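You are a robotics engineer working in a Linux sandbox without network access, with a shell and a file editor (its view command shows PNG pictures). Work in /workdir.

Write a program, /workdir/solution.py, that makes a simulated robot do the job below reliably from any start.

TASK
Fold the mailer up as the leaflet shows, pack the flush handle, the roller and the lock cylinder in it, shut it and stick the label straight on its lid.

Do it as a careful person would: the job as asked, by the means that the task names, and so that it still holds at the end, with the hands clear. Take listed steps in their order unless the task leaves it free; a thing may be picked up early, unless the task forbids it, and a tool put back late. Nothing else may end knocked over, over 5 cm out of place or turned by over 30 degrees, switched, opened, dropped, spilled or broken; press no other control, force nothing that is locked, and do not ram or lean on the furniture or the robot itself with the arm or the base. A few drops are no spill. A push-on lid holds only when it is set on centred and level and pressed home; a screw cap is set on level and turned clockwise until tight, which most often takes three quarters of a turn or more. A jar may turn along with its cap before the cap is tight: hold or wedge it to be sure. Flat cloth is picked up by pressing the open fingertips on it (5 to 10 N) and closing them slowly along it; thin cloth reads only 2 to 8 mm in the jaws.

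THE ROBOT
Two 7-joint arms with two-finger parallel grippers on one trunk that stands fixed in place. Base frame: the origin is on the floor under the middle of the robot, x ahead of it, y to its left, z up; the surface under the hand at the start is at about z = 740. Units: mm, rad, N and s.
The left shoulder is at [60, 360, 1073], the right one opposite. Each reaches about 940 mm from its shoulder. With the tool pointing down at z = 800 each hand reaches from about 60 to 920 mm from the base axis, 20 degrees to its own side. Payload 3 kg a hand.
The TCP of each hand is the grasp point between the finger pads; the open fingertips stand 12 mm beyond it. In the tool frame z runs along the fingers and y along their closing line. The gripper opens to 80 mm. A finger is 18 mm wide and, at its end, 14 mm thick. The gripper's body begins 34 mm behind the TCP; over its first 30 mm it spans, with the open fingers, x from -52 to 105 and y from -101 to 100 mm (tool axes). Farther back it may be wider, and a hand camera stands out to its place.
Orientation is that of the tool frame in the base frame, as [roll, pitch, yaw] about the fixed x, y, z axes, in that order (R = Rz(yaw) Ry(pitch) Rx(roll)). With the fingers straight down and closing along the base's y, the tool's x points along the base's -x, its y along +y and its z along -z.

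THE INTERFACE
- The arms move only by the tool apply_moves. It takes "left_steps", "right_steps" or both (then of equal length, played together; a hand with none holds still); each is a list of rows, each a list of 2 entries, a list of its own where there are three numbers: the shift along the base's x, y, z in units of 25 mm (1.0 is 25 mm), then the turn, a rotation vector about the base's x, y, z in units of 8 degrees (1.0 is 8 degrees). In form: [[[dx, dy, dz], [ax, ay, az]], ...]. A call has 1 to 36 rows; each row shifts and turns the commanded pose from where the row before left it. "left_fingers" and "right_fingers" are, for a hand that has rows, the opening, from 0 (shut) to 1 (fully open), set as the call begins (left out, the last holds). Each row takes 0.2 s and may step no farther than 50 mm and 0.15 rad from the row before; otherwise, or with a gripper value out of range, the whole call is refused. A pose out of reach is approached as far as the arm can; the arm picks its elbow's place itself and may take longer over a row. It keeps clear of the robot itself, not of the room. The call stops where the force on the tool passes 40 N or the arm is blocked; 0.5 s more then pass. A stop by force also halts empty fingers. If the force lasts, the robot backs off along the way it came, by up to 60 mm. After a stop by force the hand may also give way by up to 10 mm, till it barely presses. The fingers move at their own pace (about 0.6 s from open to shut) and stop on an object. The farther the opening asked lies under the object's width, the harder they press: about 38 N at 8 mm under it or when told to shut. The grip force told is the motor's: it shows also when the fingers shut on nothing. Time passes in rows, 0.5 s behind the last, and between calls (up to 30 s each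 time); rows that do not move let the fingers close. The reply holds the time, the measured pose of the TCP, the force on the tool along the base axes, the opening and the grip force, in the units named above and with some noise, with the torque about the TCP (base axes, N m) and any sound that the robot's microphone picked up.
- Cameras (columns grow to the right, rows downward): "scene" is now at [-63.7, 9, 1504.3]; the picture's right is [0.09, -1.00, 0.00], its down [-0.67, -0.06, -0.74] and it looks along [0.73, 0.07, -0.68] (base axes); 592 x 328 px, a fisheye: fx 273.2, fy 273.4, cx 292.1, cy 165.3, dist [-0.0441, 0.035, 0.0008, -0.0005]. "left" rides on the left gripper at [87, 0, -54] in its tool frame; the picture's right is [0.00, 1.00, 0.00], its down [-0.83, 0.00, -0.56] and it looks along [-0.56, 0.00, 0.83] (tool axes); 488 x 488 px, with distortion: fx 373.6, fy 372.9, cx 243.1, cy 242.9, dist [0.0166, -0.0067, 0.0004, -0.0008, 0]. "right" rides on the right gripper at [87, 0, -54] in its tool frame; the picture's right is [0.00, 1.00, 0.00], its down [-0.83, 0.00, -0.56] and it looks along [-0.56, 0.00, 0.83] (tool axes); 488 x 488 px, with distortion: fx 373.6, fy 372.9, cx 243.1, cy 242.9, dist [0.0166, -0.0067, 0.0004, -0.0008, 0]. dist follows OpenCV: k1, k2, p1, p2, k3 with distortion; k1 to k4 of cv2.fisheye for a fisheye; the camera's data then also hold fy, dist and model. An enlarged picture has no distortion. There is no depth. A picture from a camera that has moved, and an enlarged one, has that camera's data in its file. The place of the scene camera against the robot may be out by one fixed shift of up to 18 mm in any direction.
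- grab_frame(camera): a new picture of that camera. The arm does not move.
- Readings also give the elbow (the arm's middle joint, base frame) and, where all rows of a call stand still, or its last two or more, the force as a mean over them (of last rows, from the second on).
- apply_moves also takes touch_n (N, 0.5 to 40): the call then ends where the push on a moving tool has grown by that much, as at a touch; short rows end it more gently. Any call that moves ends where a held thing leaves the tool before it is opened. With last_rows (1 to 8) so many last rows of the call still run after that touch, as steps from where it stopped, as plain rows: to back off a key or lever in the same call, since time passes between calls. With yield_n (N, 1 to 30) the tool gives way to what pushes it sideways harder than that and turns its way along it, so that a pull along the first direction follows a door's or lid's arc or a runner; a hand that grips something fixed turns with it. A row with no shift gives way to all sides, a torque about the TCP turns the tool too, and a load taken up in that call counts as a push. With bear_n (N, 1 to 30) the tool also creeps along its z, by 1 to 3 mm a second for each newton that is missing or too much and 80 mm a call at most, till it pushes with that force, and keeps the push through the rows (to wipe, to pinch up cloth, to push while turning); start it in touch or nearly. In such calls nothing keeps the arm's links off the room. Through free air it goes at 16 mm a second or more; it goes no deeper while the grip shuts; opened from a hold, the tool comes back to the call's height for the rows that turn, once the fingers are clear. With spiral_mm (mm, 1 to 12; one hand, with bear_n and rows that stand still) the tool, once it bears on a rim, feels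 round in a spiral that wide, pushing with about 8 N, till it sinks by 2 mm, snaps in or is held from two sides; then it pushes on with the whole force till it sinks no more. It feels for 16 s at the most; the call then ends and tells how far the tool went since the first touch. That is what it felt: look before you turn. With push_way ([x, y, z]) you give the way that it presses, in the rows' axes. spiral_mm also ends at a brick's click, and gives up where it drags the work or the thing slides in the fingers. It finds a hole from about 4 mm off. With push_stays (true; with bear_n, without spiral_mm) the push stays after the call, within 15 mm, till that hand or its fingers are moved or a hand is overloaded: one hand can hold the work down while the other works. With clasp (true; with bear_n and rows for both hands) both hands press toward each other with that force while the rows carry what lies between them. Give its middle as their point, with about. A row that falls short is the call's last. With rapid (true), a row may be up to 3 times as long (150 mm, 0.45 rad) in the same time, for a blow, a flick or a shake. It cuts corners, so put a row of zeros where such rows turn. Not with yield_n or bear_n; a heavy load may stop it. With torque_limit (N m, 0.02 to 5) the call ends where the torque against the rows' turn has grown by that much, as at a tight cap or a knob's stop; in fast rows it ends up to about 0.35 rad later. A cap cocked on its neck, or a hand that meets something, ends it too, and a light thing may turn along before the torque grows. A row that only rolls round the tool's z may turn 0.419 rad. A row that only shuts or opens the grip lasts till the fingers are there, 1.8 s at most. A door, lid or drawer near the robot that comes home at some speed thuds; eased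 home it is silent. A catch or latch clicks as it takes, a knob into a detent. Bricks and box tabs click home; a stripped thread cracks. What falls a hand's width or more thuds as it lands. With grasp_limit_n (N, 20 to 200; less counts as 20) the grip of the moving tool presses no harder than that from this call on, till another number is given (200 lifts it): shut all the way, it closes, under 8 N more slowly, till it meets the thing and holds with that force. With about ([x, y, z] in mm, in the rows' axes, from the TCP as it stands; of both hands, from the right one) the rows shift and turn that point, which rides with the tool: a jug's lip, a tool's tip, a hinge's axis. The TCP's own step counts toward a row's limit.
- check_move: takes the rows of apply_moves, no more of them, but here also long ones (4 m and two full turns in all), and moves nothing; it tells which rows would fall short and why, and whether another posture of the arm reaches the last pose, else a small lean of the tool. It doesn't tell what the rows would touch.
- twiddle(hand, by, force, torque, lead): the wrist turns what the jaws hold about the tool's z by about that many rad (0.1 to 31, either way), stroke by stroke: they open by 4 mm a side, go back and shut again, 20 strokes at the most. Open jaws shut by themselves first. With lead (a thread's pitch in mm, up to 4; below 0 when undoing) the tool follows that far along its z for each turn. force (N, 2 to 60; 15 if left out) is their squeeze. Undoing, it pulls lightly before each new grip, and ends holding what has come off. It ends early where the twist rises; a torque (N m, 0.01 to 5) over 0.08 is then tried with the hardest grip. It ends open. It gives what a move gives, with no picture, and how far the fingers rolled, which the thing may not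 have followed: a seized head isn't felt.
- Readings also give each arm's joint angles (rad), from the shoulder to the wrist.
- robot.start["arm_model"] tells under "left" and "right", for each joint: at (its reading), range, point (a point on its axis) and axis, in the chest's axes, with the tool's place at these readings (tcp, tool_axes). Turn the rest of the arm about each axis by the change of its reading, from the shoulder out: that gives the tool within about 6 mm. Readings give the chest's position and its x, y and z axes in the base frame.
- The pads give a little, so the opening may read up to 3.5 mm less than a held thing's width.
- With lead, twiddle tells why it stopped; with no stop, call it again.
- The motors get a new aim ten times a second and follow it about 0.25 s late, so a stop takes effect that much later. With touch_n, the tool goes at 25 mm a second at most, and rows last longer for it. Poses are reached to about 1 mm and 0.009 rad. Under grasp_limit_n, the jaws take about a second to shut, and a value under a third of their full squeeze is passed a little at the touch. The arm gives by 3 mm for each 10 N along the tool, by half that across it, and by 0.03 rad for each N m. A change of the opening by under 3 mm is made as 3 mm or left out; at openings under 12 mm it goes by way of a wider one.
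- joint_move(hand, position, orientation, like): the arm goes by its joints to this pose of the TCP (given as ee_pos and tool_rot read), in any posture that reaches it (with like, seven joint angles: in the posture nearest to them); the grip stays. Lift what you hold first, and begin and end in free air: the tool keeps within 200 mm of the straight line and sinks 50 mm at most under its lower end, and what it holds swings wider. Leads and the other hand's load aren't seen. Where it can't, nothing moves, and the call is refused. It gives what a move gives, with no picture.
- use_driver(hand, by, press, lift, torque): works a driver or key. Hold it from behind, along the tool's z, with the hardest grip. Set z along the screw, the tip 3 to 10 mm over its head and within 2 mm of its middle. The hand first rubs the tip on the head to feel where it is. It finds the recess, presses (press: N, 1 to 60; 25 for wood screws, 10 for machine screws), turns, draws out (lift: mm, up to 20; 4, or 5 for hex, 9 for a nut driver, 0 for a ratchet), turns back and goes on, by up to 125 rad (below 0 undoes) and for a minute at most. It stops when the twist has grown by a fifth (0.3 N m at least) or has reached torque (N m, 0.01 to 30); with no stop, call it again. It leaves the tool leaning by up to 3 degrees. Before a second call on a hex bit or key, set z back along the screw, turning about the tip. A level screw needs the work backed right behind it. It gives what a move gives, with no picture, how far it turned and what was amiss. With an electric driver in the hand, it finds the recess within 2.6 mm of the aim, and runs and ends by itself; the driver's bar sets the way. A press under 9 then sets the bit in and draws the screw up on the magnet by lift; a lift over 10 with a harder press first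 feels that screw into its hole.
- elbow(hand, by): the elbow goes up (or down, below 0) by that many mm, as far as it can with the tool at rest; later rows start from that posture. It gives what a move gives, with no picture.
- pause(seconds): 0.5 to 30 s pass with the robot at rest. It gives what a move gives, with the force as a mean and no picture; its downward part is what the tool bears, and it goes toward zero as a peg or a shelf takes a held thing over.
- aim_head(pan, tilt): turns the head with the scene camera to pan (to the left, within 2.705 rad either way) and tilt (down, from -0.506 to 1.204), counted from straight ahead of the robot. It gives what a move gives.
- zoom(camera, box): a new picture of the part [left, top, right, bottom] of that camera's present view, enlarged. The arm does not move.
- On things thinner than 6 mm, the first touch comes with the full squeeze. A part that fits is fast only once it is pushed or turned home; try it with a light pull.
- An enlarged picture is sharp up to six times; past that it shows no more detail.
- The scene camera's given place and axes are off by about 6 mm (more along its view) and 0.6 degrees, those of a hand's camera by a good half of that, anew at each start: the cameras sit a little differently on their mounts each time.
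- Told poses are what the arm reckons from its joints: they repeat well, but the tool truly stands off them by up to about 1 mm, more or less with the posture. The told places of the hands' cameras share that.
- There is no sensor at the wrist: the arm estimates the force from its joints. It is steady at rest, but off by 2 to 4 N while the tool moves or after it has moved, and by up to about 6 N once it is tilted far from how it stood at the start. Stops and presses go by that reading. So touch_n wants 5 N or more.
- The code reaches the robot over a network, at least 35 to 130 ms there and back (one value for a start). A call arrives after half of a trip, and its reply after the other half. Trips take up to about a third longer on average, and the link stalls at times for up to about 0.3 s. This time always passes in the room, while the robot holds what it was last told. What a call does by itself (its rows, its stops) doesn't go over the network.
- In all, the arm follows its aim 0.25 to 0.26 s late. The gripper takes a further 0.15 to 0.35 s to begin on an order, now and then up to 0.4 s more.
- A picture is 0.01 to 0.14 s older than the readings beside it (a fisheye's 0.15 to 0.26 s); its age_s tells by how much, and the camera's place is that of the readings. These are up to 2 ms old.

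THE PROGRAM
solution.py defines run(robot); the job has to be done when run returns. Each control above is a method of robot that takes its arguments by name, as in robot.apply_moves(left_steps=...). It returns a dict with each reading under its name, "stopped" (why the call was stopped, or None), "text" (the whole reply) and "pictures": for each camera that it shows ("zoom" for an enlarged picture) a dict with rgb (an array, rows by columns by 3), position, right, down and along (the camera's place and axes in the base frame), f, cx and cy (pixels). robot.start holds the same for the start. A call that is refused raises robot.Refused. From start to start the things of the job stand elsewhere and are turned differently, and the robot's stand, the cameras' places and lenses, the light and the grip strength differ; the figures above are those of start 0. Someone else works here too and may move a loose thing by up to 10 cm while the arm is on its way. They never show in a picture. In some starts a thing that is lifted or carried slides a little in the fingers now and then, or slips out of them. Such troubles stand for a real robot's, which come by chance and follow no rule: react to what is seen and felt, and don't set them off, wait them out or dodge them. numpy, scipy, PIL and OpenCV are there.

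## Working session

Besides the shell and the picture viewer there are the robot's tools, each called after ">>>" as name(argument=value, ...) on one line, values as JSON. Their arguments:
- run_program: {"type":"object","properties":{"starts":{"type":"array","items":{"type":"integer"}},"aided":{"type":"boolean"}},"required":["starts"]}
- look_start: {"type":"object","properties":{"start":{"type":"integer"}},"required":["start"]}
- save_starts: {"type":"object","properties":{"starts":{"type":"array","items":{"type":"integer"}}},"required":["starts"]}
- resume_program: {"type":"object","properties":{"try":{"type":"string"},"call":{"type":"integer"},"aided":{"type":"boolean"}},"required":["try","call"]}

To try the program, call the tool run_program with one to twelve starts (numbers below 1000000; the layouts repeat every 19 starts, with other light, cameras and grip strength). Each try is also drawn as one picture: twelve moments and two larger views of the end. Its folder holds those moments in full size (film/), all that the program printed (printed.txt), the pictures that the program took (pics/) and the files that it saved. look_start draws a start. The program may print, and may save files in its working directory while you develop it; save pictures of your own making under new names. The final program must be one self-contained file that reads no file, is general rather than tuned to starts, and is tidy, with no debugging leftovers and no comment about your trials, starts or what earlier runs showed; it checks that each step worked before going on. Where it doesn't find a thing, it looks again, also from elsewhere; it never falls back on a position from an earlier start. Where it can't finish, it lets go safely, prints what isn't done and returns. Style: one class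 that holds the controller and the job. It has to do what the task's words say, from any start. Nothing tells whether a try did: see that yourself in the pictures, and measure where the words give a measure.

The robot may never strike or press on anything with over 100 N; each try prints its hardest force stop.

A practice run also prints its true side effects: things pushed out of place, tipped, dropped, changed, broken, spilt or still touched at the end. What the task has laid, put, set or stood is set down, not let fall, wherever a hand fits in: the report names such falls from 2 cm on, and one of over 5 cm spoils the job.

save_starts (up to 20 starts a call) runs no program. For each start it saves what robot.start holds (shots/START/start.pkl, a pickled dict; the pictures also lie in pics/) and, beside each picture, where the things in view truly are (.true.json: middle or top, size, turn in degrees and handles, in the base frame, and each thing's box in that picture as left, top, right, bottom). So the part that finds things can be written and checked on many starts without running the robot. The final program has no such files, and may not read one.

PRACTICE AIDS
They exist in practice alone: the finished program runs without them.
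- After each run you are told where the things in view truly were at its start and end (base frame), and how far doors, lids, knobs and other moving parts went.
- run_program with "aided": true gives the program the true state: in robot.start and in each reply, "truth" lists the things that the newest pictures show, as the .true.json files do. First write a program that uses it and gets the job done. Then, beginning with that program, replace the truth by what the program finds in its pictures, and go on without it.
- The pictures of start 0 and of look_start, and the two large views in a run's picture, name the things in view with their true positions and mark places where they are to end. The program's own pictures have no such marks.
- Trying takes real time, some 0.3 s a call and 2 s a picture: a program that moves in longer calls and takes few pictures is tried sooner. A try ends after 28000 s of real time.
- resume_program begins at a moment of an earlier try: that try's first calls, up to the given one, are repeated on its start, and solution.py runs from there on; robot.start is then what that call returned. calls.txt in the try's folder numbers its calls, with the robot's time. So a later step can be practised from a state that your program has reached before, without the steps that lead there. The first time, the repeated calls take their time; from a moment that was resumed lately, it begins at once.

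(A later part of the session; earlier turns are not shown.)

```bash
cd /workdir && cat src/e_open.py
```

```text
    # ---- taking stock

    def view_from(self, hand, target, rot, distance):
        """A picture by a hand's camera that looks at a point from a distance."""
        self.travel({hand: at(target, rot, CAMERA_PLACE + distance * CAMERA_VIEW)})
        return self.picture(hand)

    def survey(self):
        """Find the flat blank, and measure on it how the three cameras sit on their mounts."""
        mounts = {(hand, i): 3.5 if i < 3 else 0.35 for hand in HANDS for i in range(6)}
        head = {('scene', i): 20 if i < 3 else 0.8 for i in range(6)}
        place = {'x': 10, 'y': 10, 'yaw': 4}
        self.state.update(dict.fromkeys([*mounts, *head], 0.0))
        self.take(self.robot.aim_head(pan=-0.1, tilt=0.95))
        self.park(*HANDS)
        self.overview = self.picture('scene')
        self.learn_tint(self.overview)
        found = self.search_mailer(self.overview, range(0, 360, 5))
        views = []
        for hand in HANDS:
            for roll in (-55, 55):
                self.work_in(*self.placed([0, 50, 0], self.mailer_place())[:2], -90)
                views.append(self.view_from(hand, (0, 0, 0), turn('z', roll * SIDE[hand]) * turn('x', -20) * ACROSS, 420))
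                if roll < 0:
                    self.learn_tint(views[-1])
                    found = self.search_mailer(views[-1], self.state['yaw'] + (vec(-4, 0, 4) if found else np.arange(0, 360, 5)))
            self.park(hand)
        self.fit(views, {**place, **mounts}, (14, 8, 4, 2))
        true = dict(self.state)
        views.append(self.mailer_picture(70))
        self.search_mailer(views[-1], [true['yaw']])
        shift = vec(true['x'] - self.state['x'], true['y'] - self.state['y'], 0) @ views[-1]['axes']
        self.state = {**true, **{('scene', i): shift[i] for i in range(3)}}
        self.fit(views[-1:], head, (14, 8, 4))
        self.fit(views, {**place, **mounts, **head}, (3, 2, 2))
        if min(self.fit([view], {'x': 0.1}, (3,)) for view in views) < 0.35:
            raise Trouble('the pictures do not agree on the blank')
        self.learn_backdrop(self.table_picture())

    def look(self, changed=(), more=()):
        """Measure where the mailer is and how it is folded, with more pictures if there are any."""
        before = dict(self.state)
        for reach, least in ((0, 0.62), (45, 0.45), (180, 0.55)):
            if reach:
                self.search_mailer(self.mailer_picture(160), before['yaw'] + np.arange(-reach, reach + 1, 3))
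            if self.measure([self.mailer_picture(), *more], changed) >= least:
                return self.work_on_mailer()
            self.state = dict(before)
        raise Trouble('the mailer does not look as it should')

    def unmoved(self):
        """Whether the mailer is where it was, as far as a new picture shows it."""
        before, place = dict(self.state), self.mailer_place()
        view = self.mailer_picture()
        pixels = project(self.corrected(view), rim_points(panel_frames(self.state)))[0]
        if sample(np.uint8(view['hidden']), pixels[None]).mean() > 0.8:
            return True
        share = self.fit([view], {'x': 5, 'y': 5, 'yaw': 2}, (10, 5, 3))
        drift = apart(self.mailer_place(), place)
        self.state = before
        return share > 0.55 and drift < 5

    def approach(self, paths, jaws=None):
        """Travel to the mailer; unless another hand holds it, see that it is still there."""
        self.travel(paths, jaws)
        if all(hand in paths or self.parked(hand) for hand in HANDS) and not self.unmoved():
            place = self.mailer_place()
            self.park(*paths)
            self.look()
            if apart(self.mailer_place(), place) > 15:
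                raise Trouble('the mailer has been moved')
            self.travel(paths)

    def table_picture(self):
        return self.picture('scene', corners((220, -620, TABLE), (840, 440, TABLE)))

    def seek(self, name, find, hand):
        """Look for a thing with the head's camera, then with a hand's from several places."""
        self.park(*HANDS)
        place = find(self.table_picture())
        for x, y in ((450, 320), (680, 320), (500, 0)):
            if place is None:
                point, rot = self.to_work((vec(x, -SIDE[hand] * y, TABLE), turn('y', 20) * NEUTRAL))
                place = find(self.view_from(hand, point, rot, 420))
                self.park(hand)
        if place is None:
            raise Trouble(f'the {name} is not in sight')
        return place

    def seek_label(self):
        self.label = self.seek('label', partial(self.find_label, height=LABEL_HEIGHT), 'right')

    def seek_item(self, name):
        self.items[name] = self.seek(name, partial(self.find_item, name=name, likely=self.open_ground()), 'left')

    def find_things(self):
        """Find the label and the items, and map the free part of the table."""
        self.seek_label()
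        self.overview = self.picture('scene')
        self.map_table(self.overview)
        for name in ITEMS:
            self.seek_item(name)
        self.map_table(self.overview)

    def open_ground(self):
        """The spots in the left arm's reach where an item may lie: on the free table or in its small gaps."""
        in_reach = np.linalg.norm(MAP - self.arms['left']['point'][0][:2], axis=-1) < 810
        return (self.room > -22) & (MAP[..., 0] > self.edge) & in_reach & ~self.feeder(10)

    # ---- making room

    def make_room(self):
        """Clear the blank's way, and turn it so that its lid points away from the robot."""
        self.find_things()
        way, self.work = self.plan_places()
        self.stage = way[-1]
        self.clear_way(way, self.work)
        self.slide_blank(way)
        if apart(self.mailer_place(), self.stage) > 20:
            raise Trouble('the blank did not get to its place')

    def hand_room(self, pose):
        """How far a hand that works low down keeps from the things that must stay."""
        position, rot = pose
        return self.least(self.head_room, position + rot.apply(HAND_POINTS))

    def best_place(self, places, needs, cost):
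        """Of places for the mailer, a cheap one that leaves room for it and the hands."""
        def worth(place):
            room = min(self.least(self.room, self.placed(BLANK_POINTS, place)),
                       self.least(self.head_room, self.placed(needs, place)))
            return 20 * min(room, 10) - cost(place)
        return max(places, key=worth)

    def plan_places(self):
        """Choose where the first fold is made, where the rest, and the blank's way there."""
        start = self.mailer_place()
        front = self.edge + 84
        places = [vec(x, y, -90) for x in np.arange(front, max(front, 475) + 1, 10) for y in range(-200, 141, 10)]
        work = self.best_place(places, WORK_LANES, lambda p: abs(p[0] - 458) + 0.5 * abs(p[1] + 18))
        places = [vec(max(work[0] + dx, front), y, yaw) for dx in (-40, 0, 40) for y in range(-160, 171, 10)
                  for yaw in range(-120, -59, 10)]
        if abs(wrap(start[2] + 90)) < 30 and start[0] > work[0] - 45:
            places.append(start)
        stage = self.best_place(places, SQUEEZE_LANES, lambda p: 0.5 * (
            np.linalg.norm(p[:2] - work[:2]) + 3 * abs(p[2] + 90) + 120 * (p is not start)))
        if stage is start:
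            return [start], work
        first, last = (vec(*self.placed(PIVOT, place)[:2], place[2]) for place in (start, stage))
        last[2] = first[2] + wrap(last[2] - first[2])
        vias = [first[:2] + (dx, dy) for dx in range(-120, 121, 20) for dy in range(-120, 161, 20)]
        ways = [[first, last]] + [[first, vec(*via, first[2]), vec(*via, last[2]), last]
                                  for via in vias if via[0] > self.edge + 130]

        def worth(way):
            room = np.array([self.least(self.room, self.placed(BLANK_POINTS, p)) for p in self.along(way)])
            length = np.linalg.norm(np.diff(way, axis=0)[:, :2], axis=1).sum()
            return 20 * min(room.min(), room[0], 14) + 20 * np.minimum(room, 14).mean() - 0.3 * length

        return self.along(max(ways, key=worth)), work

    def along(self, way):
        """The places of the blank as its pivot goes through some places, in short steps."""
        steps = [way[0]]
        for start, end in zip(way, way[1:]):
            count = int(np.ceil(max(np.linalg.norm((end - start)[:2]) / 20, abs(end[2] - start[2]) / 5)))
            steps += list(np.linspace(start, end, count + 1)[1:])
        return [vec(*self.placed(-PIVOT, step)[:2], step[2]) for step in steps]

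    def grasps(self, name, place, lean=0):
        """The two ways to take an item at a place, in the base frame, the easier for the wrist first."""
        _, lengthwise, offset = GRIPS[name]
        poses = []
        for half in (0, 180):
            camera = turn('z', place[2] + half + 90 * lengthwise).apply([1, 0, 0])
            poses.append(at(vec(*place[:2], TABLE + 5 + lean / 18) + offset * camera,
                            axes(sin(lean) * camera - (0, 0, cos(lean)), camera)))
        return sorted(poses, key=lambda pose: pose[1].apply([1, 0, 0]) @ vec(1, -1, 0))

    def grasp_room(self, name, pose):
        """How far the hand that takes an item keeps from the other things."""
        half = min(GRIPS[name][0] + 16, 80) / 2
        fingers = pose[0] + pose[1].apply([(x, s * y, 0) for x in (-10, 0, 10)
                                          for y in (half, half + 8, half + 16) for s in (-1, 1)])
        gaps = [self.hand_room(pose)]
        for other, place in self.items.items():
            if other != name:
                local = turn('z', -place[2]).apply(fingers - (*place[:2], 0))[:, :2]
                gaps.append((np.abs(local) - item_extent(other)).max(1).min())
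        return min(gaps)

    def item_room(self, field, name, place):
        x, y = item_extent(name)
        return self.least(field, self.placed([(u, v, 0) for u in (-x, 0, x) for v in (-y, y)], place))

    def cramped(self, name):
        """Whether an item lies too near the shoulder for an upright hand."""
        return all(np.linalg.norm(self.from_shoulder('left', pose)) < 325 for pose in self.grasps(name, self.items[name]))

    def keep_free(self, *areas):
        """Map how far each spot is from some areas, each the hull of points at a place."""
        taken = np.zeros(MAP.shape[:2], np.uint8)
        for points, place in areas:
            self.paint(taken, self.placed(points, place))
        self.off_way = CELL * cv2.distanceTransform(1 - taken, cv2.DIST_L2, 5)

    def clear_way(self, way, work):
        """Move aside the items that lie where the blank or the hands will pass."""
        carry = np.linspace(way[-1], vec(*work[:2], way[-1][2] + wrap(work[2] - way[-1][2])), 6)
        lanes = ((-300, -45), (300, 30)), ((-215, 0), (215, 190)), ((-150, -215), (150, 0))
        self.keep_free(*((BLANK, place) for place in (*way, *carry)), (lattice((-295, -25), (295, 25)), way[-1]),
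                       *((lattice(*lane), work) for lane in lanes))

        def handiness(name):
            room = max(self.grasp_room(name, pose) for pose in self.grasps(name, self.items[name]))
            return min(room, 10) + 0.01 * self.items[name][0]

        for _ in range(2 * len(ITEMS)):
            blocking = [name for name, place in self.items.items() if self.item_room(self.off_way, name, place) < 10]
            if not blocking:
                return
            self.set_aside(max(blocking, key=handiness))
        raise Trouble('items are still in the way of the blank')

    def spare_place(self, name, lean):
        """A place for an item that is out of the way and easy to take it from."""
        def footprint(item, place):
            return self.placed(lattice(-item_extent(item), item_extent(item), 15), place)

        def worth(place):
            off_way = self.item_room(self.off_way, name, place)
            room = min(off_way, self.item_room(self.room, name, place) + 6)
            if room < 14:
                return room - 1e5
            poses = [self.grasps(name, place, angle)[0] for angle in (0, lean)]
            stretches = [np.linalg.norm(self.from_shoulder('left', pose)) for pose in poses]
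            gap = np.linalg.norm(footprint(name, place)[:, None] - others, axis=-1).min()
            return (np.interp(self.grasp_room(name, poses[0]), (-50, 0, 12), (-1500, 0, 96))
                    + np.interp(gap, (0, 28, 45), (-3000, 0, 60)) + 3 * min(off_way, 30)
                    - np.interp(max(stretches), (670, 735, 835), (0, 200, 2000)) - 5 * max(390 - min(stretches), 0)
                    - 0.2 * np.linalg.norm(place[:2] - self.items[name][:2]))

        others = np.concatenate([footprint(*item) for item in self.items.items() if item[0] != name])
        return max((vec(x, y, yaw) for x in np.arange(self.edge + 40, 800, 20)
                    for y in np.arange(self.work[1], 460, 15) for yaw in range(0, 180, 30)), key=worth)

    def locate(self, name):
        """Find an item anew with the left hand's camera; returns how far off it was."""
        before = self.items[name]
        near = np.interp(np.linalg.norm(MAP - before[:2], axis=-1), (0, 125, 135), (1, 0.8, 0))
        place = self.find_item(self.picture('left'), name, near * self.open_ground())
        if place is None:
            self.seek_item(name)
            return np.inf
        self.items[name] = place
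        return max(np.linalg.norm((place - before)[:2]), abs(wrap((place - before)[2], 180)))

    def pick(self, name, onward, lean=0):
        """Take an item off the table with the left hand, which then is to go on along a path."""
        width = GRIPS[name][0]
        opening = min(width + 16, 80)

        def path(pose):
            return [back(pose, 100), pose, *onward(pose)]

        def nearest():
            return min(map(self.to_work, self.grasps(name, self.items[name], lean)),
                       key=lambda pose: (pose[1] * self.now('left')[1].inv()).magnitude())

        for _ in range(6):
            grasp = max(self.grasps(name, self.items[name], lean), key=lambda pose: (
                min(self.grasp_room(name, pose), 2) + 10 * self.best_ease('left', path(self.to_work(pose)))))
            self.travel({'left': path(self.to_work(grasp))}, {'left': opening})
            if self.locate(name) > 15:
                continue
            self.move({'left': back(nearest(), 40)})
            if self.locate(name) > 10:
                continue
            pose = nearest()
            self.move({'left': back(pose, 20)}, step=20)
            if self.move({'left': pose}, step=8, strict=False):
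                self.move(jaws={'left': 0}, wait=3)
                if width - 3 < self.opening('left') < width + 3 + 16 * (name == 'roller'):
                    self.taken = pose
                    return self.carry([shifted(pose, dz=30)], 15)
            self.let_go('left', opening, 60)
        raise Trouble(f'the {name} could not be taken')

    def carry(self, path, step=25):
        self.move({'left': path}, step=step, spin=0.1)
        if self.opening('left') < 10:
            raise Trouble('the item slipped out of the fingers')

    def set_down(self, pose):
        """Lower the item in hand until it is there or touches something."""
        self.move({'left': pose}, step=8, strict=False, touch_n=12)
        if self.now('left')[0][2] > pose[0][2] + 22:
            raise Trouble('something is in the way of the item')
        self.taken = None

    def set_aside(self, name):
        lean = 35 * self.cramped(name)
        place = self.spare_place(name, lean)
        goal = self.to_work(self.grasps(name, place, lean)[0])

        def onward(pose):
            return self.route('left', shifted(pose, dz=30), shifted(goal, dz=30), 28)

        self.pick(name, onward, lean)
        self.carry(onward(self.taken))
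        self.set_down(shifted(goal, dz=1))
        self.items[name] = place
        self.let_go('left', min(self.opening('left') + 16, 80), 95)
        self.locate(name)

    def cage_pose(self, place, corner, roll, gap=0.0, dz=1.2):
        """Shut fingertips in a corner between an ear and a side flap of the blank at a place."""
        half = np.abs(turn('z', roll).as_matrix()[:2, :2]) @ (14, 9) - 1.5 * abs(sin(2 * roll))
        point = (corner[0] * (156 + half[0] + gap), corner[1] * (57.5 + half[1] + gap), dz)
        return self.seen_from(place, at(point, turn('z', roll) * ACROSS))

    def cages(self, way):
        """Ways to hold the blank by two opposite corners and how far each takes it, the best first."""
        options = []
        for corner in itertools.product((-1, 1), repeat=2):
            line = np.degrees(np.arctan2(70 * corner[1], 168 * corner[0]))
            places = list(itertools.takewhile(lambda place: abs(wrap(place[2] + line - 90)) < 73, way))
            grips, eases = {}, {}
            for hand, own in zip(HANDS, (corner, (-corner[0], -corner[1]))):
                grips[hand] = [(own, roll) for roll in range(0, 360, 45)]
                eases[hand] = np.zeros((len(grips[hand]), len(places)))
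                for row, grip in zip(eases[hand], grips[hand]):
                    path = list(itertools.takewhile(lambda pose: self.hand_room(self.to_base(pose)) > 4,
                                                    (self.cage_pose(place, *grip) for place in places)))
                    if len(path) > 1:
                        row[:len(path)] = np.max([self.eases(hand, path, posture) for posture in POSTURES[:3]], 0)
                        row -= 0.15 * abs(sin(2 * grip[1]))
            for last in range(1, len(places)):
                ease = min(*(eases[hand][:, last].max() for hand in HANDS), 0.85)
                if ease > 0.25 and (last % 3 == 0 or last == len(places) - 1):
                    options.append((last / (len(way) - 1) + 0.3 * (last == len(way) - 1) + 2 * ease, last,
                                    {hand: grips[hand][eases[hand][:, last].argmax()] for hand in HANDS}))
        return [option[1:] for option in sorted(options, key=lambda option: -option[0])]

    def slide_blank(self, way):
        """Slide the flat blank along its way, caught between the fingertips of both hands."""
        def poses(places, gap, dz=1.2):
            return {hand: [self.cage_pose(place, *grips[hand], gap, dz) for place in places] for hand in HANDS}

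        self.park(*HANDS)
        self.look()
        while len(way) > 1:
            if apart(self.mailer_place(), way[0]) > 25:
                raise Trouble('the blank is off its way')
            way = [self.mailer_place(), *way[1:]]
            for last, grips in sorted(self.cages(way), key=lambda cage: self.tried.count(cage[1]))[:8]:
                paths = {hand: poses(way[:1], 6, 60)[hand] + poses(way[:last + 1], 0)[hand] for hand in HANDS}
                if all(self.suit(*pair) for pair in paths.items()) and self.can_reach(paths):
                    break
            else:
                raise Trouble('the hands cannot get round the blank')
            self.approach(paths, dict.fromkeys(HANDS, 0))
            self.tried.append(grips)
            self.move(poses([self.mailer_place()], 6, 10), step=20)
            self.move(poses([self.mailer_place()], 6), step=4)
            self.move(poses([self.mailer_place()], 2), step=4)
            self.move(poses(way[1:last + 1], 2), step=10, spin=0.06, wait=1)
            way, self.tried = way[last:], []
            self.move(poses(way[:1], 7), step=4)
            self.move(poses(way[:1], 7, 60), step=20)
            self.state.update(x=way[0][0], y=way[0][1], yaw=wrap(way[0][2]))
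            self.park(*HANDS)
            self.look()
```

```bash
cd /workdir && cat src/f_fold.py
```

```text
    # ---- folding the tray

    def pinch(self, hand, path, opening=36, distance=70):
        """Come at a panel along the fingers and shut them on it, at the first pose of a path."""
        path = listed(path)
        self.approach({hand: [back(path[0], distance), *path]}, {hand: opening})
        self.move({hand: path[0]}, step=20)
        self.move(jaws={hand: 0}, wait=2)
        self.check_grip(hand)

    def check_grip(self, *hands):
        if not all(0.8 < self.opening(hand) < 9 for hand in hands):
            raise Trouble('the card is not in the fingers')

    def overbend(self, hand, there, home, hold, opening=36, distance=70):
        """Pinch a panel, bend it too far, hold it so for some rows, and lead it to where it rests."""
        self.pinch(hand, there + home, opening, distance)
        self.move({hand: there[1:]}, wait=hold)
        self.check_grip(hand)
        self.move({hand: home}, wait=1)
        self.let_go(hand, 28, distance)

    def raise_flap(self, hand, name):
        """Bend up one of two opposite flaps.

        The back of a finger presses on the flap's edge and lifts it by friction, while the other
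        hand stems against the push: at the other flap's edge, or holding it if it stands already.
        Once the flap stays a little off the table, the finger goes under it for the rest.
        """
        length, y, top, opening, last_tilt, lean = FLAPS[name]
        crease, other = PANELS[f'right {name}'][1][0], OTHER[hand]
        lean_rot = turn('x', -lean) * ACROSS
        flat = self.state[f'{other} {name}'] < 45

        def finger(side, x, z, tilt=0):
            s = SIDE[side]
            return at((s * x, y, z + 4), turn('y', s * tilt) * lean_rot,
                      (-5 * np.sign(lean), s * (opening / 2 + 14), 8))

        def overlap(angle):
            return np.interp(angle, (0, 20, 33, 45, 60, 90), (4.2, 3.9, 3.4, 2.3, 1.5, 1))

        def arc(angle):
            if angle < 90:
                return finger(hand, crease + length * cos(angle) + 1.5 * sin(angle) - overlap(angle),
                              max(length * sin(angle) - np.interp(angle, (45, 60), (8, 11)), 0.7))
            return finger(hand, crease + (length - 12) * cos(angle) + 1.5 * sin(angle) - 1,
                          1.5 + (length - 12) * sin(angle) - 1.5 * cos(angle), min(angle - 90, last_tilt))

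        def strut(angle):
            return finger(hand, crease + (length - 4.2) * cos(angle), 0.7 + (length - 4.2) * sin(angle))

        def brace(by):
            if flat:
                return finger(other, crease + length - by, 0.7)
            return at((SIDE[other] * (crease - by), y + 2, 14), lean_rot)

        start = np.clip(self.state[f'{hand} {name}'], 10, 75)
        near = shifted(arc(start), SIDE[hand] * 12)
        paths = {hand: [shifted(near, dz=11), near, arc(45), arc(top)],
                 other: [shifted(brace(-8), dz=11) if flat else back(brace(0), 60), brace(0)]}
        self.approach(paths, {hand: opening, other: opening if flat else 36})
        self.move({hand: near, other: brace(-7 * flat)}, step=3 if flat else 12)
        if not flat:
            self.move(jaws={other: 0}, wait=2)
            self.check_grip(other)
        if start < 12:
            self.move({hand: strut(0), other: brace(4.2)}, step=3, wait=1)
            self.move({hand: [strut(angle) for angle in (8, 16, 24, 32)]}, step=4, wait=1)
            self.move({hand: [shifted(near, dz=22), near], other: brace(0)}, step=6)
        for angles, step, wait in (((10,), 3, 1), ((20, 26, 33, 39, 45, 52, 60, 75, 90), 4, 0),
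                                   (np.linspace(90, top, 8)[1:], 8, 50), (np.linspace(top, 100, 5)[1:], 12, 0)):
            angles = np.maximum(angles, start)
            self.move({hand: [arc(angle) for angle in angles], other: [brace(overlap(angle)) for angle in angles]},
                      step=step, wait=wait)
        self.state.update({f'{hand} {name}': 88, **({f'{hand} top': 6} if name == 'inner' else {})})
        self.move({hand: [finger(hand, crease + 12, length), finger(hand, crease + 20, 100)]}, step=12)
        self.let_go(other, max(opening, 24), 70)

    def crease_inner_wall(self, hand):
        """Crease an inner wall; if the blank has been moved while it is still flat, make room anew."""
        if apart(self.mailer_place(), self.stage) > 45 and max(self.state[f'{side} inner'] for side in HANDS) < 10:
            self.make_room()
        self.raise_flap(hand, 'inner')

    def rock_forward(self):
        """Carry the blank to its place by the inner walls, and press it down on its front wall.

        It is stood on that wall's edge, so that the push goes through the fingers and doesn't
        twist it in them. As it rises it is moved away from the trunk, which would cramp the wrists.
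        """
        start, bent = self.mailer_place(), max(self.state['front'], 0)
        work = vec(*self.work[:2], start[2] + wrap(self.work[2] - start[2]))

        def grips(tilt=0.0, slope=0.0, lift=0.0, place=work):
            share = np.interp(tilt, (20, 70), (0, 1))
            shift = (share * np.clip(work[1], -40, 40), share * (max(510, self.edge + 122) - work[0]) - 59 * (1 - cos(slope)),
                     59 * sin(slope) - 1.5 * (1 - cos(slope)) + lift)
            poses = [shifted(about((vec(s * 175.5, 25, 42), turn('x', -52) * ACROSS), FRONT_CREASE, turn('x', tilt)), *shift)
                     for s in SIDE.values()]
            return [self.seen_from(place, pose) for pose in poses]

        def paths(pairs):
            return dict(zip(HANDS, map(list, zip(*pairs))))

        carry = [grips(lift=4, place=place) for place in np.linspace(start, work, 5)]
        rise = [grips(tilt, max(tilt - bent, 0), 7) for tilt in np.linspace(0, 72, 10)[1:]]
        press = [grips(*angles, -0.5) for angles in np.linspace((72, 72 - bent), (85, 0), 13)]
        home = [grips(tilt, 0, -min(0.5, tilt / 40)) for tilt in np.linspace(85, 0, 18)[1:]]
        above = [back(pose, 45) for pose in grips(place=start)]
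        self.approach(paths([above, *carry, *rise, *press, *home]), dict.fromkeys(HANDS, 36))
        self.move(paths([grips(place=start)]), step=20)
        self.move(jaws=dict.fromkeys(HANDS, 0), wait=2)
        self.check_grip(*HANDS)
        self.move(paths(carry), step=20, spin=0.05)
        self.state.update(x=work[0], y=work[1], yaw=wrap(work[2]))
        self.move(paths(rise), step=25)
        self.move(paths(press), step=6, wait=50)
        self.state['front'] = 47
        self.move(paths(home), step=15, wait=1)
        self.move(jaws=dict.fromkeys(HANDS, 30), wait=2, loose=True)
        self.move(paths([grips(lift=70)]), step=20)

    def far_hand(self):
        """The hand whose arm is less cramped at the mailer's front."""
        return 'left' if self.state['y'] < 0 else 'right'

    def bend_front_wall(self):
        """Pinch the front wall by its top edge and bend it inward as far as the hand can go."""
        hand = self.far_hand()
        x = -SIDE[hand] * np.clip(100 - abs(self.state['y']), 30, 70)

        def pose(angle):
            up = vec(0, -cos(angle), sin(angle))
            return at(FRONT_CREASE + (x, 0, 0) + 40.5 * up, axes(-up, (SIDE[hand], 0, 0)))

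        self.overbend(hand, [pose(angle) for angle in np.linspace(max(self.state['front'], 55), 126, 12)],
                      [pose(angle) for angle in np.linspace(126, 76, 8)[1:]], 120, distance=35)
        self.state['front'] = 74

    def hold_handle(self, hand):
        """Hold the blank down by an inner wall, in a posture that also suits rolling that side up."""
        s = SIDE[hand]
        grip = about((vec(s * 175.5, 0, 42), ACROSS), (s * 175.2, 0, 2), turn('y', s * 12))
        self.pinch(hand, [about(grip, BACK_CREASE, turn('x', -self.state['tilt'])),
                          (vec(s * 150, -8, 50), turn('y', s * 38) * ACROSS), (vec(s * 104, -8, 36), ACROSS)], 44, 60)
        self.move({hand: grip}, step=8)
        self.state.update({f'{hand} inner': 72, 'back': self.state['back'] + self.state['tilt'], 'tilt': 0})

    def hold_front(self, hand, x=68, z=50, lean=30):
        self.pinch(hand, (vec(SIDE[hand] * x, -57.5, z), turn('y', SIDE[hand] * lean) * ALONG[hand]), 30, 60)

    @staticmethod
    def on_ear(hand, end, wall, ear, height, out, slant, dz=0.0):
        """A pinch on an ear (end -1: front, 1: back) while its wall and it stand at these angles."""
        s = SIDE[hand]
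        up, inward = vec(0, end * cos(wall), sin(wall)), vec(0, -end * sin(wall), cos(wall))
        along = cos(ear) * vec(s, 0, 0) + sin(ear) * inward
        return (vec(s * 104.8, end * 56.5, 1.5 + dz) + height * up + out * along,
                axes(-cos(slant) * up - sin(slant) * along, cos(slant) * along - sin(slant) * up))

    def crank_front_wall(self):
        """Turn a front ear outward, and use it as a crank to overbend the front wall."""
        hand = self.far_hand()
        start = min(self.state['front'] + 16, 88), self.state[f'{hand} front ear']

        def pose(wall, ear):
            return self.on_ear(hand, -1, wall, ear, 44, 37, 16, -1.0 * (wall > 90))

        way = [(92, -20), (95, -45), (99, -70), *((wall, -96) for wall in np.linspace(105, 145, 8))]
        self.hold_handle(OTHER[hand])
        self.overbend(hand, [pose(*angles) for angles in [start] + way],
                      [pose(*angles) for angles in way[-2::-1] + [(87, 0), (87, 20), (87, 0)]], 80, 46, 35)
        self.state.update({'front': 84, f'{hand} front ear': 0})
        self.let_go(OTHER[hand], 44, 60)

    def fold_front_ear(self, hand):
        s, wall = SIDE[hand], self.state['front']
        up, inward = vec(0, -cos(wall), sin(wall)), vec(0, sin(wall), cos(wall))

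        def pose(angle):
            along = cos(angle) * vec(s, 0, 0) + sin(angle) * inward
            return at(FRONT_CREASE + (s * 104.8, 0, 0) + 39 * along + 27 * up, axes(-up, along))

        self.hold_handle(OTHER[hand])
        self.overbend(hand, [pose(angle) for angle in np.linspace(self.state[f'{hand} front ear'], 138, 20)],
                      [pose(angle) for angle in np.linspace(138, 80, 9)[1:]], 60, distance=50)
        self.state[f'{hand} front ear'] = 80
        self.let_go(OTHER[hand], 44, 60)

    def raise_back_wall(self):
        """Lift the back wall by its left ear, in two grips; the left hand then holds it upright."""
        def first(wall):
            return self.on_ear('left', 1, wall, self.state['left back ear'], 27, 38, 44, -min(1.5, wall / 13))

        def second(share):
            wall, ear = (self.state[name] + (goal - self.state[name]) * share
                         for name, goal in (('back', 90), ('left back ear', 68)))
            return self.on_ear('left', 1, wall, ear, 35, 43, 10, -5 * min(1, 3 * share))

        if self.state['back'] < 18:
            self.overbend('left', [first(wall) for wall in np.linspace(max(self.state['back'], 0), 61, 9)],
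                          [first(wall) for wall in np.linspace(61, 34, 5)[1:]], 40)
            self.state['back'] = 26
            self.park('left')
            self.look(('back',))
        path = [second(share) for share in np.linspace(0, 1, 9)]
        self.pinch('left', path, 36, 35)
        self.move({'left': path[1:]}, wait=2)
        self.check_grip('left')
        self.state.update({'back': 90, 'left back ear': 68})

    def lift_outer_wall(self, hand):
        """With the inner wall in hand, bend the outer wall up so that a finger fits under it."""
        s = SIDE[hand]

        def pose(wall, handle, pull=0.0):
            x = 108.3 + 59 * cos(wall) + 6.9 * cos(wall + 6) + 40.5 * cos(handle) - pull
            z = 1.5 + 59 * sin(wall) + 6.9 * sin(wall + 6) + 40.5 * sin(handle)
            return vec(s * x, 0, z), turn('y', s * (90 - handle)) * ACROSS

        self.move({hand: [pose(wall, 78 + 0.48 * wall, min(2, wall / 7.5))
                          for wall in np.linspace(0, 50, 9)[1:]]}, wait=20)
        self.check_grip(hand)
        self.move({hand: [pose(wall, 102) for wall in np.linspace(50, 27, 4)[1:]]})
        self.let_go(hand, 50, 60)
        self.state[f'{hand} outer'] = 25

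    def roll_side(self, hand):
        """Push the outer wall upright and squeeze the inner one down over the ears; returns whether it clicked.

        The tabs land on the base beside their slots. Shut jaws draw them past the slots, and
        as the jaws part under a firm push, they drop in.
        """
        s = SIDE[hand]

        def pose(x, z, tilt, opening):
            return at((s * x, -8, z), turn('y', s * tilt) * ACROSS, (0, -s * opening / 2, 12))

        def under(wall):
            if wall < 52:
                return pose(103.7 + 66 * cos(wall), 66 * sin(wall) - 7.6, 38, 80)
            radius = 56 - (wall - 52) / 7.6
            return pose(108.3 + radius * cos(wall) + 1.5 * sin(wall), 1.5 + radius * sin(wall) - 1.5 * cos(wall), 38, 80)

        start = pose(182, 11, 38, 80)
        above = back(shifted(start, dz=10), 70)
        if self.parked(hand):
            self.travel({hand: [above, start, pose(110, 24, 0, 12)]}, {hand: 80})
        self.move({hand: above}, {hand: 80})
        self.move({hand: [back(shifted(start, dz=5), 20), start]}, step=15)
        self.move({hand: [under(wall) for wall in np.linspace(27, 90, 12)]}, step=8)
        self.move({hand: pose(110.8, 52, 38, 44)}, {hand: 44}, step=6, wait=2, loose=True)
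        self.move({hand: [pose(110.8, 52, 15, 44), pose(110.8, 46, 0, 44)]}, step=6, spin=0.08, loose=True)
        self.clicks = 0
        self.state.update({f'{hand} outer': 50, f'{hand} top': 40})
        for opening, z in ((37, 38), (30, 31), (23, 27), (17, 25), (12, 24)):
            self.move({hand: pose(110.3, z, 0, opening)}, {hand: opening}, wait=2, strict=False, loose=True)
        for push, opening in ((20, 12), (30, 13), *((15, 0), (30, 0), (30, 13)) * 6):
            if self.clicks < 2:
                self.take(self.robot.apply_moves(**{hand + '_steps': [[[0] * 3] * 2] * 10, hand + '_fingers': opening / 80},
                                                 bear_n=push, push_stays=True))
        self.settle(hand)
        if self.clicks:
            self.locked |= {'tilt', 'front', 'back', *(f'{hand} {name}' for name in ('outer', 'top', 'inner', 'front ear', 'back ear'))}
            self.state.update(dict.fromkeys(self.locked, 89.5), tilt=0)
        self.move({hand: shifted(self.now(hand), dz=8)}, {hand: 24}, wait=2, strict=False)
        self.move({hand: shifted(self.now(hand), dz=65)}, step=20, strict=False)
        self.settle(hand)
        return self.clicks > 0

    def lock_side(self, hand):
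        if not any(self.roll_side(hand) for _ in range(3)):
            raise Trouble(f'the {hand} wall did not click home')

    def fold_right_side(self):
        flat = self.state['right outer'] < 15
        if flat:
            self.hold_handle('right')
        else:
            self.hold_front('right', 55, 58, 10)
        self.raise_back_wall()
        if flat:
            self.lift_outer_wall('right')
        else:
            self.let_go('right', 24)
            self.park('right')
        self.lock_side('right')
        self.let_go('left', 30, 60)
        self.state['left back ear'] = 80

    def fold_left_side(self):
        self.hold_front('right')
        if self.state['left outer'] < 15:
            self.hold_handle('left')
            self.lift_outer_wall('left')
        self.lock_side('left')
        self.let_go('right', 24)
        self.move({'left': (vec(-160, -8, 150), turn('y', -20) * ACROSS)})
```

```bash
cd /workdir && cat src/g_finish.py
```

```text
    # ---- the lid's flaps

    @staticmethod
    def on_lid(lid, pose):
        """A pose given in the lid's frame: from its crease, y runs along it and z inward."""
        rot = turn('x', 90 + lid)
        return LID_CREASE + rot.apply(pose[0]), rot * pose[1]

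    def lid_angle(self):
        return self.state['lid'] + self.state['back'] - 90

    def hold_tray(self, hand):
        """Hold the front wall; once a wing is folded, the hand stays upright to be clear of it."""
        self.hold_front(hand, *((45, 52, 0) if self.state['left wing'] > 45 else ()))

    def fold_tuck(self):
        """Bend the tuck flap inward and the lid back, so that the hand stays nearly upright."""
        def pose(lid, tuck):
            along, side = vec(0, cos(tuck), sin(tuck)), vec(-1, 0, 0)
            rot = axes(-cos(20) * along - sin(20) * side, cos(20) * side - sin(20) * along)
            return self.on_lid(lid, (vec(-35, 109.5, 0) + 36 * along, rot))

        start, bent, rest = (self.lid_angle(), self.state['tuck']), (-92, 115), (-54, 68)
        self.hold_tray('right')
        self.overbend('left', [pose(*angles) for angles in np.linspace(start, bent, 13)],
                      [pose(*angles) for angles in np.linspace(bent, rest, 5)[1:]], 50, 40, 55)
        self.state.update(lid=rest[0], tuck=rest[1])
        self.let_go('right', 24)

    def fold_wing(self, hand):
        """Sweep a wing of the lid inward with the shut fingertips."""
        s, lid = SIDE[hand], self.lid_angle()
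        rot = turn('z', s * 10) * turn('y', s * 45) * ACROSS

        def pose(angle, radius=40):
            corner = np.interp(angle, (120, 145), (14, -14))
            point = (s * (97 + radius * cos(angle) + 1.5 * sin(angle)), 58, radius * sin(angle) - 1.5 * cos(angle))
            return self.on_lid(lid, at(point, rot, (0, s * corner, 12)))

        sweep = [pose(angle) for angle in np.linspace(0, 154, 18)]
        self.hold_tray(OTHER[hand])
        self.travel({hand: [shifted(pose(-12, 62), dz=50), *sweep]}, {hand: 0})
        self.move({hand: [back(pose(-12, 62), 8), pose(-12, 42)]}, step=20)
        self.move({hand: sweep}, step=8, wait=50)
        self.state[f'{hand} wing'] = 88
        self.move({hand: [*(pose(angle) for angle in np.linspace(154, 75, 6)[1:]), back(pose(75), 70)]})
        self.let_go(OTHER[hand], 24)

    # ---- packing

    def in_tray(self, name):
        """Whether the left hand's camera shows a good part of an item in the tray."""
        view = self.view_from('left', (0, 0, 0), turn('x', -22) * ACROSS, 300)
        floor = self.placed(lattice((-100, -52), (100, 52), 2), self.mailer_place())[None, :, :2]
        area = 4 * self.from_above(view, self.looks_like(view, name) * ~view['hidden'], floor, 12).sum()
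        return area > 0.5 * ITEMS[name][0] * ITEMS[name][1]

    def pack(self, name):
        """Carry an item low over the table to the tray's front or side, and from there over its wall."""
        point, rot, slack, nudge = BERTHS[name]
        upright = axes([0, 0, -1], rot.apply([1, 0, 0]))

        def way(pose):
            x, y, _ = pose[0]
            if y < -100 and x > -160:
                spots = [(x, min(y, -150))] * 4
            else:
                x = min(x, -235) if y > -100 else x
                spots = [(x, y), ((x - 235) / 2, y / 2), (-215, -10), (-185, -25)]
            halfway = self.route('left', pose, at((*spots[2], 35), upright), 0)[2][1]
            return [*(at((*spot, 35), turned) for spot, turned in zip(spots, (pose[1], halfway, upright))),
                    at((*spots[3], 85), upright), at((point[0], -40, 85), rot), at((*point[:2], 75), rot)]

        if name in self.fetched and self.in_tray(name):
            return
        if self.cramped(name):
            self.keep_free((lattice((-215, -230), (215, 200)), self.mailer_place()))
            self.set_aside(name)
        self.pick(name, lambda pose: [*way(pose), at(point, rot)])
        self.fetched.add(name)
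        self.carry(way(self.taken)[:3])
        if not self.unmoved():
            raise Trouble('the mailer has been moved')
        self.carry(way(self.taken)[3:])
        self.set_down(at(point, rot))
        self.move({'left': shifted(self.now('left'), dy=nudge)}, step=8, strict=False)
        self.move(jaws={'left': self.opening('left') + slack}, wait=3, loose=True)
        self.move({'left': [at((point[0], -10, 85), rot), at((point[0], -35, 120), upright)]}, step=15, loose=True)
        if not self.in_tray(name):
            raise Trouble(f'the {name} is not in the tray')

    # ---- shutting

    def raise_lid(self):
        """Push the lid upright from behind while the other hand holds the tray."""
        holder = self.far_hand()
        hand, s = OTHER[holder], -SIDE[holder]
        start, rot = self.lid_angle(), turn('x', -30) * turn('y', s * 12) * ALONG[hand]

        def pose(lid, gap=0):
            deep = np.interp(lid, (-36, -28), (8, 0))
            point, _ = self.on_lid(lid, (vec(s * 45, 101.5 + deep, -1.5 - gap), rot))
            return at(point, rot, (0, s * 14, 12 - deep))

        push = [pose(lid) for lid in np.linspace(start, 5, 12)]
        self.hold_tray(holder)
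        self.travel({hand: [back(pose(start, 14), 70), *push]}, {hand: 0})
        self.move({hand: pose(start, 14)}, step=20)
        self.move({hand: push}, step=10, wait=40)
        self.state.update(lid=-15, tuck=60)
        self.move({hand: [*(pose(lid) for lid in np.linspace(5, -27, 4)[1:]), back(pose(-27), 70)]})
        self.let_go(holder, 24, 32)
        self.move({holder: [shifted(self.now(holder), dx, -40) for dx in (0, -s * 50)]})

    def shut_lid(self):
        """Lead the tuck in behind the front wall and press the lid home.

        The hand sits astride the lid's far crease, one fingertip on the tuck and one on the
        lid. The tuck is bent no more than it must be: its spring is what keeps the lid shut.
        """
        hand = OTHER[self.far_hand()]
        s, lid = SIDE[hand], self.lid_angle()

        def astride(lid, tuck, reach):
            point = vec(s * 20, 109.5 + reach * cos(tuck) + 1.5 * sin(tuck), reach * sin(tuck) - 1.5 * cos(tuck))
            rot = turn('x', max(lid - np.degrees(np.arccos((point[2] + 1.5) / 70)), -40)) * ALONG[hand]
            return at(self.on_lid(lid, (point, rot))[0], rot, (0, s * 35, 12))

        def pressing(lid, pitch, dz=0):
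            rot = turn('x', pitch) * ALONG[hand]
            return shifted(at(self.on_lid(lid, (vec(s * 20, 37, -1.5), rot))[0], rot, (0, -s * 40, 12)), dz=dz)

        if lid < 66:
            way = [(lid, self.state['tuck'] - 10, 40), (np.clip(lid + 3, 12, 66), 100, 40),
                   (np.clip(lid + 5, 30, 66), 114, 40), (66, 114, 40), (77, 108, 24)]
            path = [astride(*values) for ends in zip(way, way[1:]) for values in np.linspace(*ends, 9)[1:]]
            self.approach({hand: [back(astride(*way[0]), 45), *path[::4], pressing(91, -10)]}, {hand: 70})
            self.move({hand: astride(*way[0])}, step=20)
            self.state['lid'] = 40
            self.move({hand: path}, step=8, loose=True)
        else:
            self.approach({hand: [pressing(79, 2, 40), pressing(91, -10)]}, {hand: 80})
        self.move({hand: pressing(79, 2)}, {hand: 80}, step=4, wait=2, loose=True)
        self.move({hand: [pressing(83, -10), pressing(91, -10, -3)]}, step=4, wait=50, loose=True)
        self.state.update({'lid': 90, 'tuck': 90, 'left wing': 90, 'right wing': 90})
        self.move({hand: shifted(self.now(hand), dz=60)}, step=10, loose=True)

    # ---- the label

    @staticmethod
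    def slanted(rise, hold):
        """A hand that comes at the label from the front, by so many degrees over the level."""
        swing, side = hold
        toward, right = vec(0, -cos(rise), sin(rise)), vec(1, 0, 0)
        return axes(-cos(swing) * toward - sin(swing) * right, side * (cos(swing) * right - sin(swing) * toward))

    def on_label(self, bend, angle, rise, hold, opening=0):
        """The lower pad under the label's near end, which stands up at an angle from where it bends."""
        rot = self.slanted(rise, hold)
        return at(vec(*bend) + LABEL_END * vec(0, -cos(angle), sin(angle)), rot,
                  (0, -np.sign(rot.apply([0, 1, 0])[2]) * opening / 2, -2.5))

    def laying(self, rise, hold):
        """The hand's way down as it lays the label, whose far edge stays where it meets the lid.

        The hand ends low and steep, so that most of the label lies flat and takes hold.
        """
        return [self.on_label((18, y, LID_CREASE[2] + height), max(rise, steep), max(rise, steep), hold)
                for y, height, steep in ((12, 98, 0), (12, 62, 0), (12, 50, 0), (0, 36, 0), (-8, 22, 60),
                                         (-12, 12, 68), (-13, -8, 70), (-48, 0, 70))]

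    def peel_label(self):
        """Lift the end of the label that sticks out of the feeder with one finger, pinch it, and peel it up."""
        def on_end(rise, hold, share, opening, dy=0, dz=0):
            bend = (0, LABEL_END - LABEL[1] / 2 + dy, LABEL_HEIGHT + dz)
            return self.seen_from(self.label, self.on_label(bend, share * rise, rise, hold, opening))

        def path(rise, hold):
            under = on_end(rise, hold, 0, 80, -4, -10)
            return [back(under, 45), under, *(on_end(rise, hold, 1, 0, *shift)
                                              for shift in ((0, 0), (1, 12), (6, 30), (18, 55), (32, 90)))]

        def whole(rise, hold, slope):
            peeling, laying = path(rise, hold), self.laying(slope, hold)
            return peeling + self.route('right', peeling[-1], laying[0], LABEL_CARRIED) + laying[1:]

        self.seek_label()
        ways = sorted(itertools.product((48, 58, 68), HOLDS, (52, 64)),
                      key=lambda way: way[0] / 100 + self.tried.count(way[:2]) / 4 - self.best_ease('right', whole(*way), 0.8))
        for rise, hold, slope in ways[:6]:
            if self.suit('right', whole(rise, hold, slope)):
                break
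        else:
            raise Trouble('the label is out of reach')
        self.go({'right': path(rise, hold)[0]}, {'right': 80})
        place = self.find_label(self.picture('right'), LABEL_HEIGHT)
        if place is not None:
            if apart(place, self.label) > 25:
                raise Trouble('the label has been moved')
            self.label = place
        self.tried.append((rise, hold))
        self.move({'right': path(rise, hold)[:2]}, step=8, touch_n=12)
        self.move({'right': [on_end(rise, hold, share, 80) for share in (0, 0.25, 0.45)]}, step=3)
        for share, opening in ((0.5, 68), (0.55, 56), (0.7, 44), (0.8, 30), (0.85, 14)):
            self.move({'right': on_end(rise, hold, share, opening)}, {'right': opening}, step=4, wait=2, loose=True)
        self.hold = hold
        self.move({'right': on_end(rise, hold, 1, 0)}, {'right': 0}, wait=4, strict=False, loose=True)
        self.move({'right': path(rise, hold)[3:]}, {'right': 0}, step=6)
        if self.opening('right') < 0.1:
            raise Trouble('the label is not in the fingers')

    def lay_label(self):
        """Set the label's far edge on the lid, roll the rest down after it, and draw the finger off."""
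        way = max((self.laying(slope, self.hold) for slope in (52, 58, 64)),
                  key=lambda way: min(self.ease('right', way), 0.7))
        self.approach({'right': way}, {'right': 0})
        self.move({'right': way[1]}, step=10, wait=5)
        self.move({'right': way[2:6]}, step=4, loose=True)
        self.move({'right': way[6]}, step=1.5, touch_n=8, strict=False, loose=True)
        down = self.now('right')
        self.move(jaws={'right': 22}, wait=5, loose=True)
        self.move({'right': [shifted(down, dy=-4, dz=4), shifted(down, dy=-36, dz=4)]}, step=4, loose=True)
        self.move({'right': shifted(down, dy=-36, dz=55)})

    def label_on_lid(self):
        """The label's place on the lid, or None."""
        lid = np.zeros(MAP.shape[:2], np.uint8)
        self.paint(lid, self.placed(corners((-80, -40, 0), (80, 40, 0)), self.mailer_place()))
        self.park(*HANDS)
        return self.find_label(self.mailer_picture(), LID_CREASE[2], lid)

    def put_label_on(self):
        """Peel the label off the feeder, unless it is on the finger still, and lay it on the lid."""
        if self.label_on_lid() is None:
            if self.hold is None or self.find_label(self.table_picture(), LABEL_HEIGHT) is not None:
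                self.hold = None
                self.peel_label()
            self.lay_label()
            if self.label_on_lid() is None:
                raise Trouble('the label is not on the lid')
        self.hold = None

    def press_label(self):
        """Dab the label down from its far end to its near one."""
        place = self.label_on_lid()
        if place is None:
            raise Trouble('the label is not on the lid')
        x, y, _ = self.seen_from(place, (vec(0, 0, 0), ACROSS))[0]
        if abs(wrap(place[2] - self.state['yaw'])) > 6 or abs(y) > 14:
            print('Not done well: the label is not straight on the lid')
        dabs = [at((x, y + dy, 57.5 + 0.03 * dy), ACROSS) for dy in (36, 18, 0, -18, -36)]
        self.approach({'right': [shifted(dabs[0], dz=35), *dabs]}, {'right': 24})
        for dab in dabs:
            self.move({'right': shifted(dab, dz=9)}, step=15)
            self.move({'right': dab}, step=2, touch_n=8, strict=False)
            self.move({'right': shifted(dab, dz=9)}, step=5)

    # ---- the job

    def steps(self):
        """Each step's name and action, and the least angles that creases must have after it."""
        return [
            ('finding the blank', self.survey, {}),
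            ('making room', self.make_room, {}),
            *((f'creasing the {hand} inner wall', partial(self.crease_inner_wall, hand), {f'{hand} inner': 70})
              for hand in HANDS[::-1]),
            ('creasing the front wall', self.rock_forward, {'front': 36}),
            *((f'folding the {hand} back ear', partial(self.raise_flap, hand, 'back ear'), {f'{hand} back ear': 72})
              for hand in HANDS[::-1]),
            ('raising the front wall', self.bend_front_wall, {'front': 64}),
            ('standing the front wall upright', self.crank_front_wall,
             {'front': 79, 'left front ear': -40, 'right front ear': -40}),
            *((f'folding the {hand} front ear', partial(self.fold_front_ear, hand), {f'{hand} front ear': 62})
              for hand in HANDS),
            ('rolling up the right side', self.fold_right_side,
             {'tilt': -5, 'back': 75, 'right outer': 75, 'right top': 65}),
            ('rolling up the left side', self.fold_left_side, {'left outer': 75, 'left top': 65}),
            ('folding the tuck', self.fold_tuck, {'lid': -75, 'tuck': 52}),
            *((f'folding the {hand} wing', partial(self.fold_wing, hand), {f'{hand} wing': 74}) for hand in HANDS),
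            *((f'packing the {name}', partial(self.pack, name), {}) for name in ITEMS),
            ('raising the lid', self.raise_lid, {'lid': -32, 'tuck': 40}),
            ('shutting the lid', self.shut_lid, {'lid': 82}),
            ('sticking the label on', self.put_label_on, {}),
            ('pressing the label down', self.press_label, {}),
        ]

    def review(self, goals):
        """Look at the mailer with the hands out of the way; returns the creases that fall short."""
        self.park(*HANDS)
        more = []
        if 'lid' in goals:
            lean = np.interp(self.state['lid'], (40, 80), (21, 36))
            more = [self.view_from('left', (0, 30, 70), turn('y', -lean) * ALONG['left'], 340)]
            self.park('left')
        self.look([name for name in goals if name not in self.locked], more)
        return [name for name, angle in goals.items() if self.state[name] < angle]

    def get_clear(self):
        """Put back an item that is carried, let go of the mailer, and park the hands."""
        self.settle(*HANDS)
        taken, self.taken = self.taken, None
        if taken and self.opening('left') > 10:
            low = self.now('left')[0][0] < -200
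            with suppress(Trouble):
                self.carry(self.route('left', self.now('left'), shifted(taken, dz=30), 30 if low else None))
                self.set_down(taken)
        hands = [hand for hand in HANDS if not self.parked(hand) and (hand == 'left' or self.hold is None)]
        self.move(jaws={hand: np.clip(self.opening(hand) + 16, 28, 80) for hand in hands if self.grips(hand)},
                  wait=2, strict=False, loose=True)
        for hand in hands:
            if self.now(hand)[0][2] < self.mailer_points()[:, 2].max() - TABLE + 25:
                self.move({hand: back(self.now(hand), 50)}, step=15, strict=False, loose=True)
        self.park(*HANDS)

    def attempt(self, name, action, goals):
        """Do a step, and again if it did not work; returns whether it is done."""
        for again in range(8):
            try:
                if again:
                    self.get_clear()
                    if self.backdrop and not self.review(goals) and goals:
                        return True
                action()
                short = self.review(goals)
                if not short:
                    return True
                print(f'Trouble in {name}: not folded far enough: {", ".join(short)}')
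            except (Trouble, self.robot.Refused, ValueError, IndexError, cv2.error) as trouble:
                print(f'Trouble in {name}: {trouble}')
        return False

    def run(self):
        steps = self.steps()
        while steps and self.attempt(*steps[0]):
            steps.pop(0)
        if steps:
            self.hold = None
            with suppress(Trouble, self.robot.Refused):
                self.get_clear()
                self.move(jaws=dict.fromkeys(HANDS, 40), wait=2, loose=True)
            print('Not done:', ', '.join(name for name, _, _ in steps))


def run(robot):
    MailerJob(robot).run()
```

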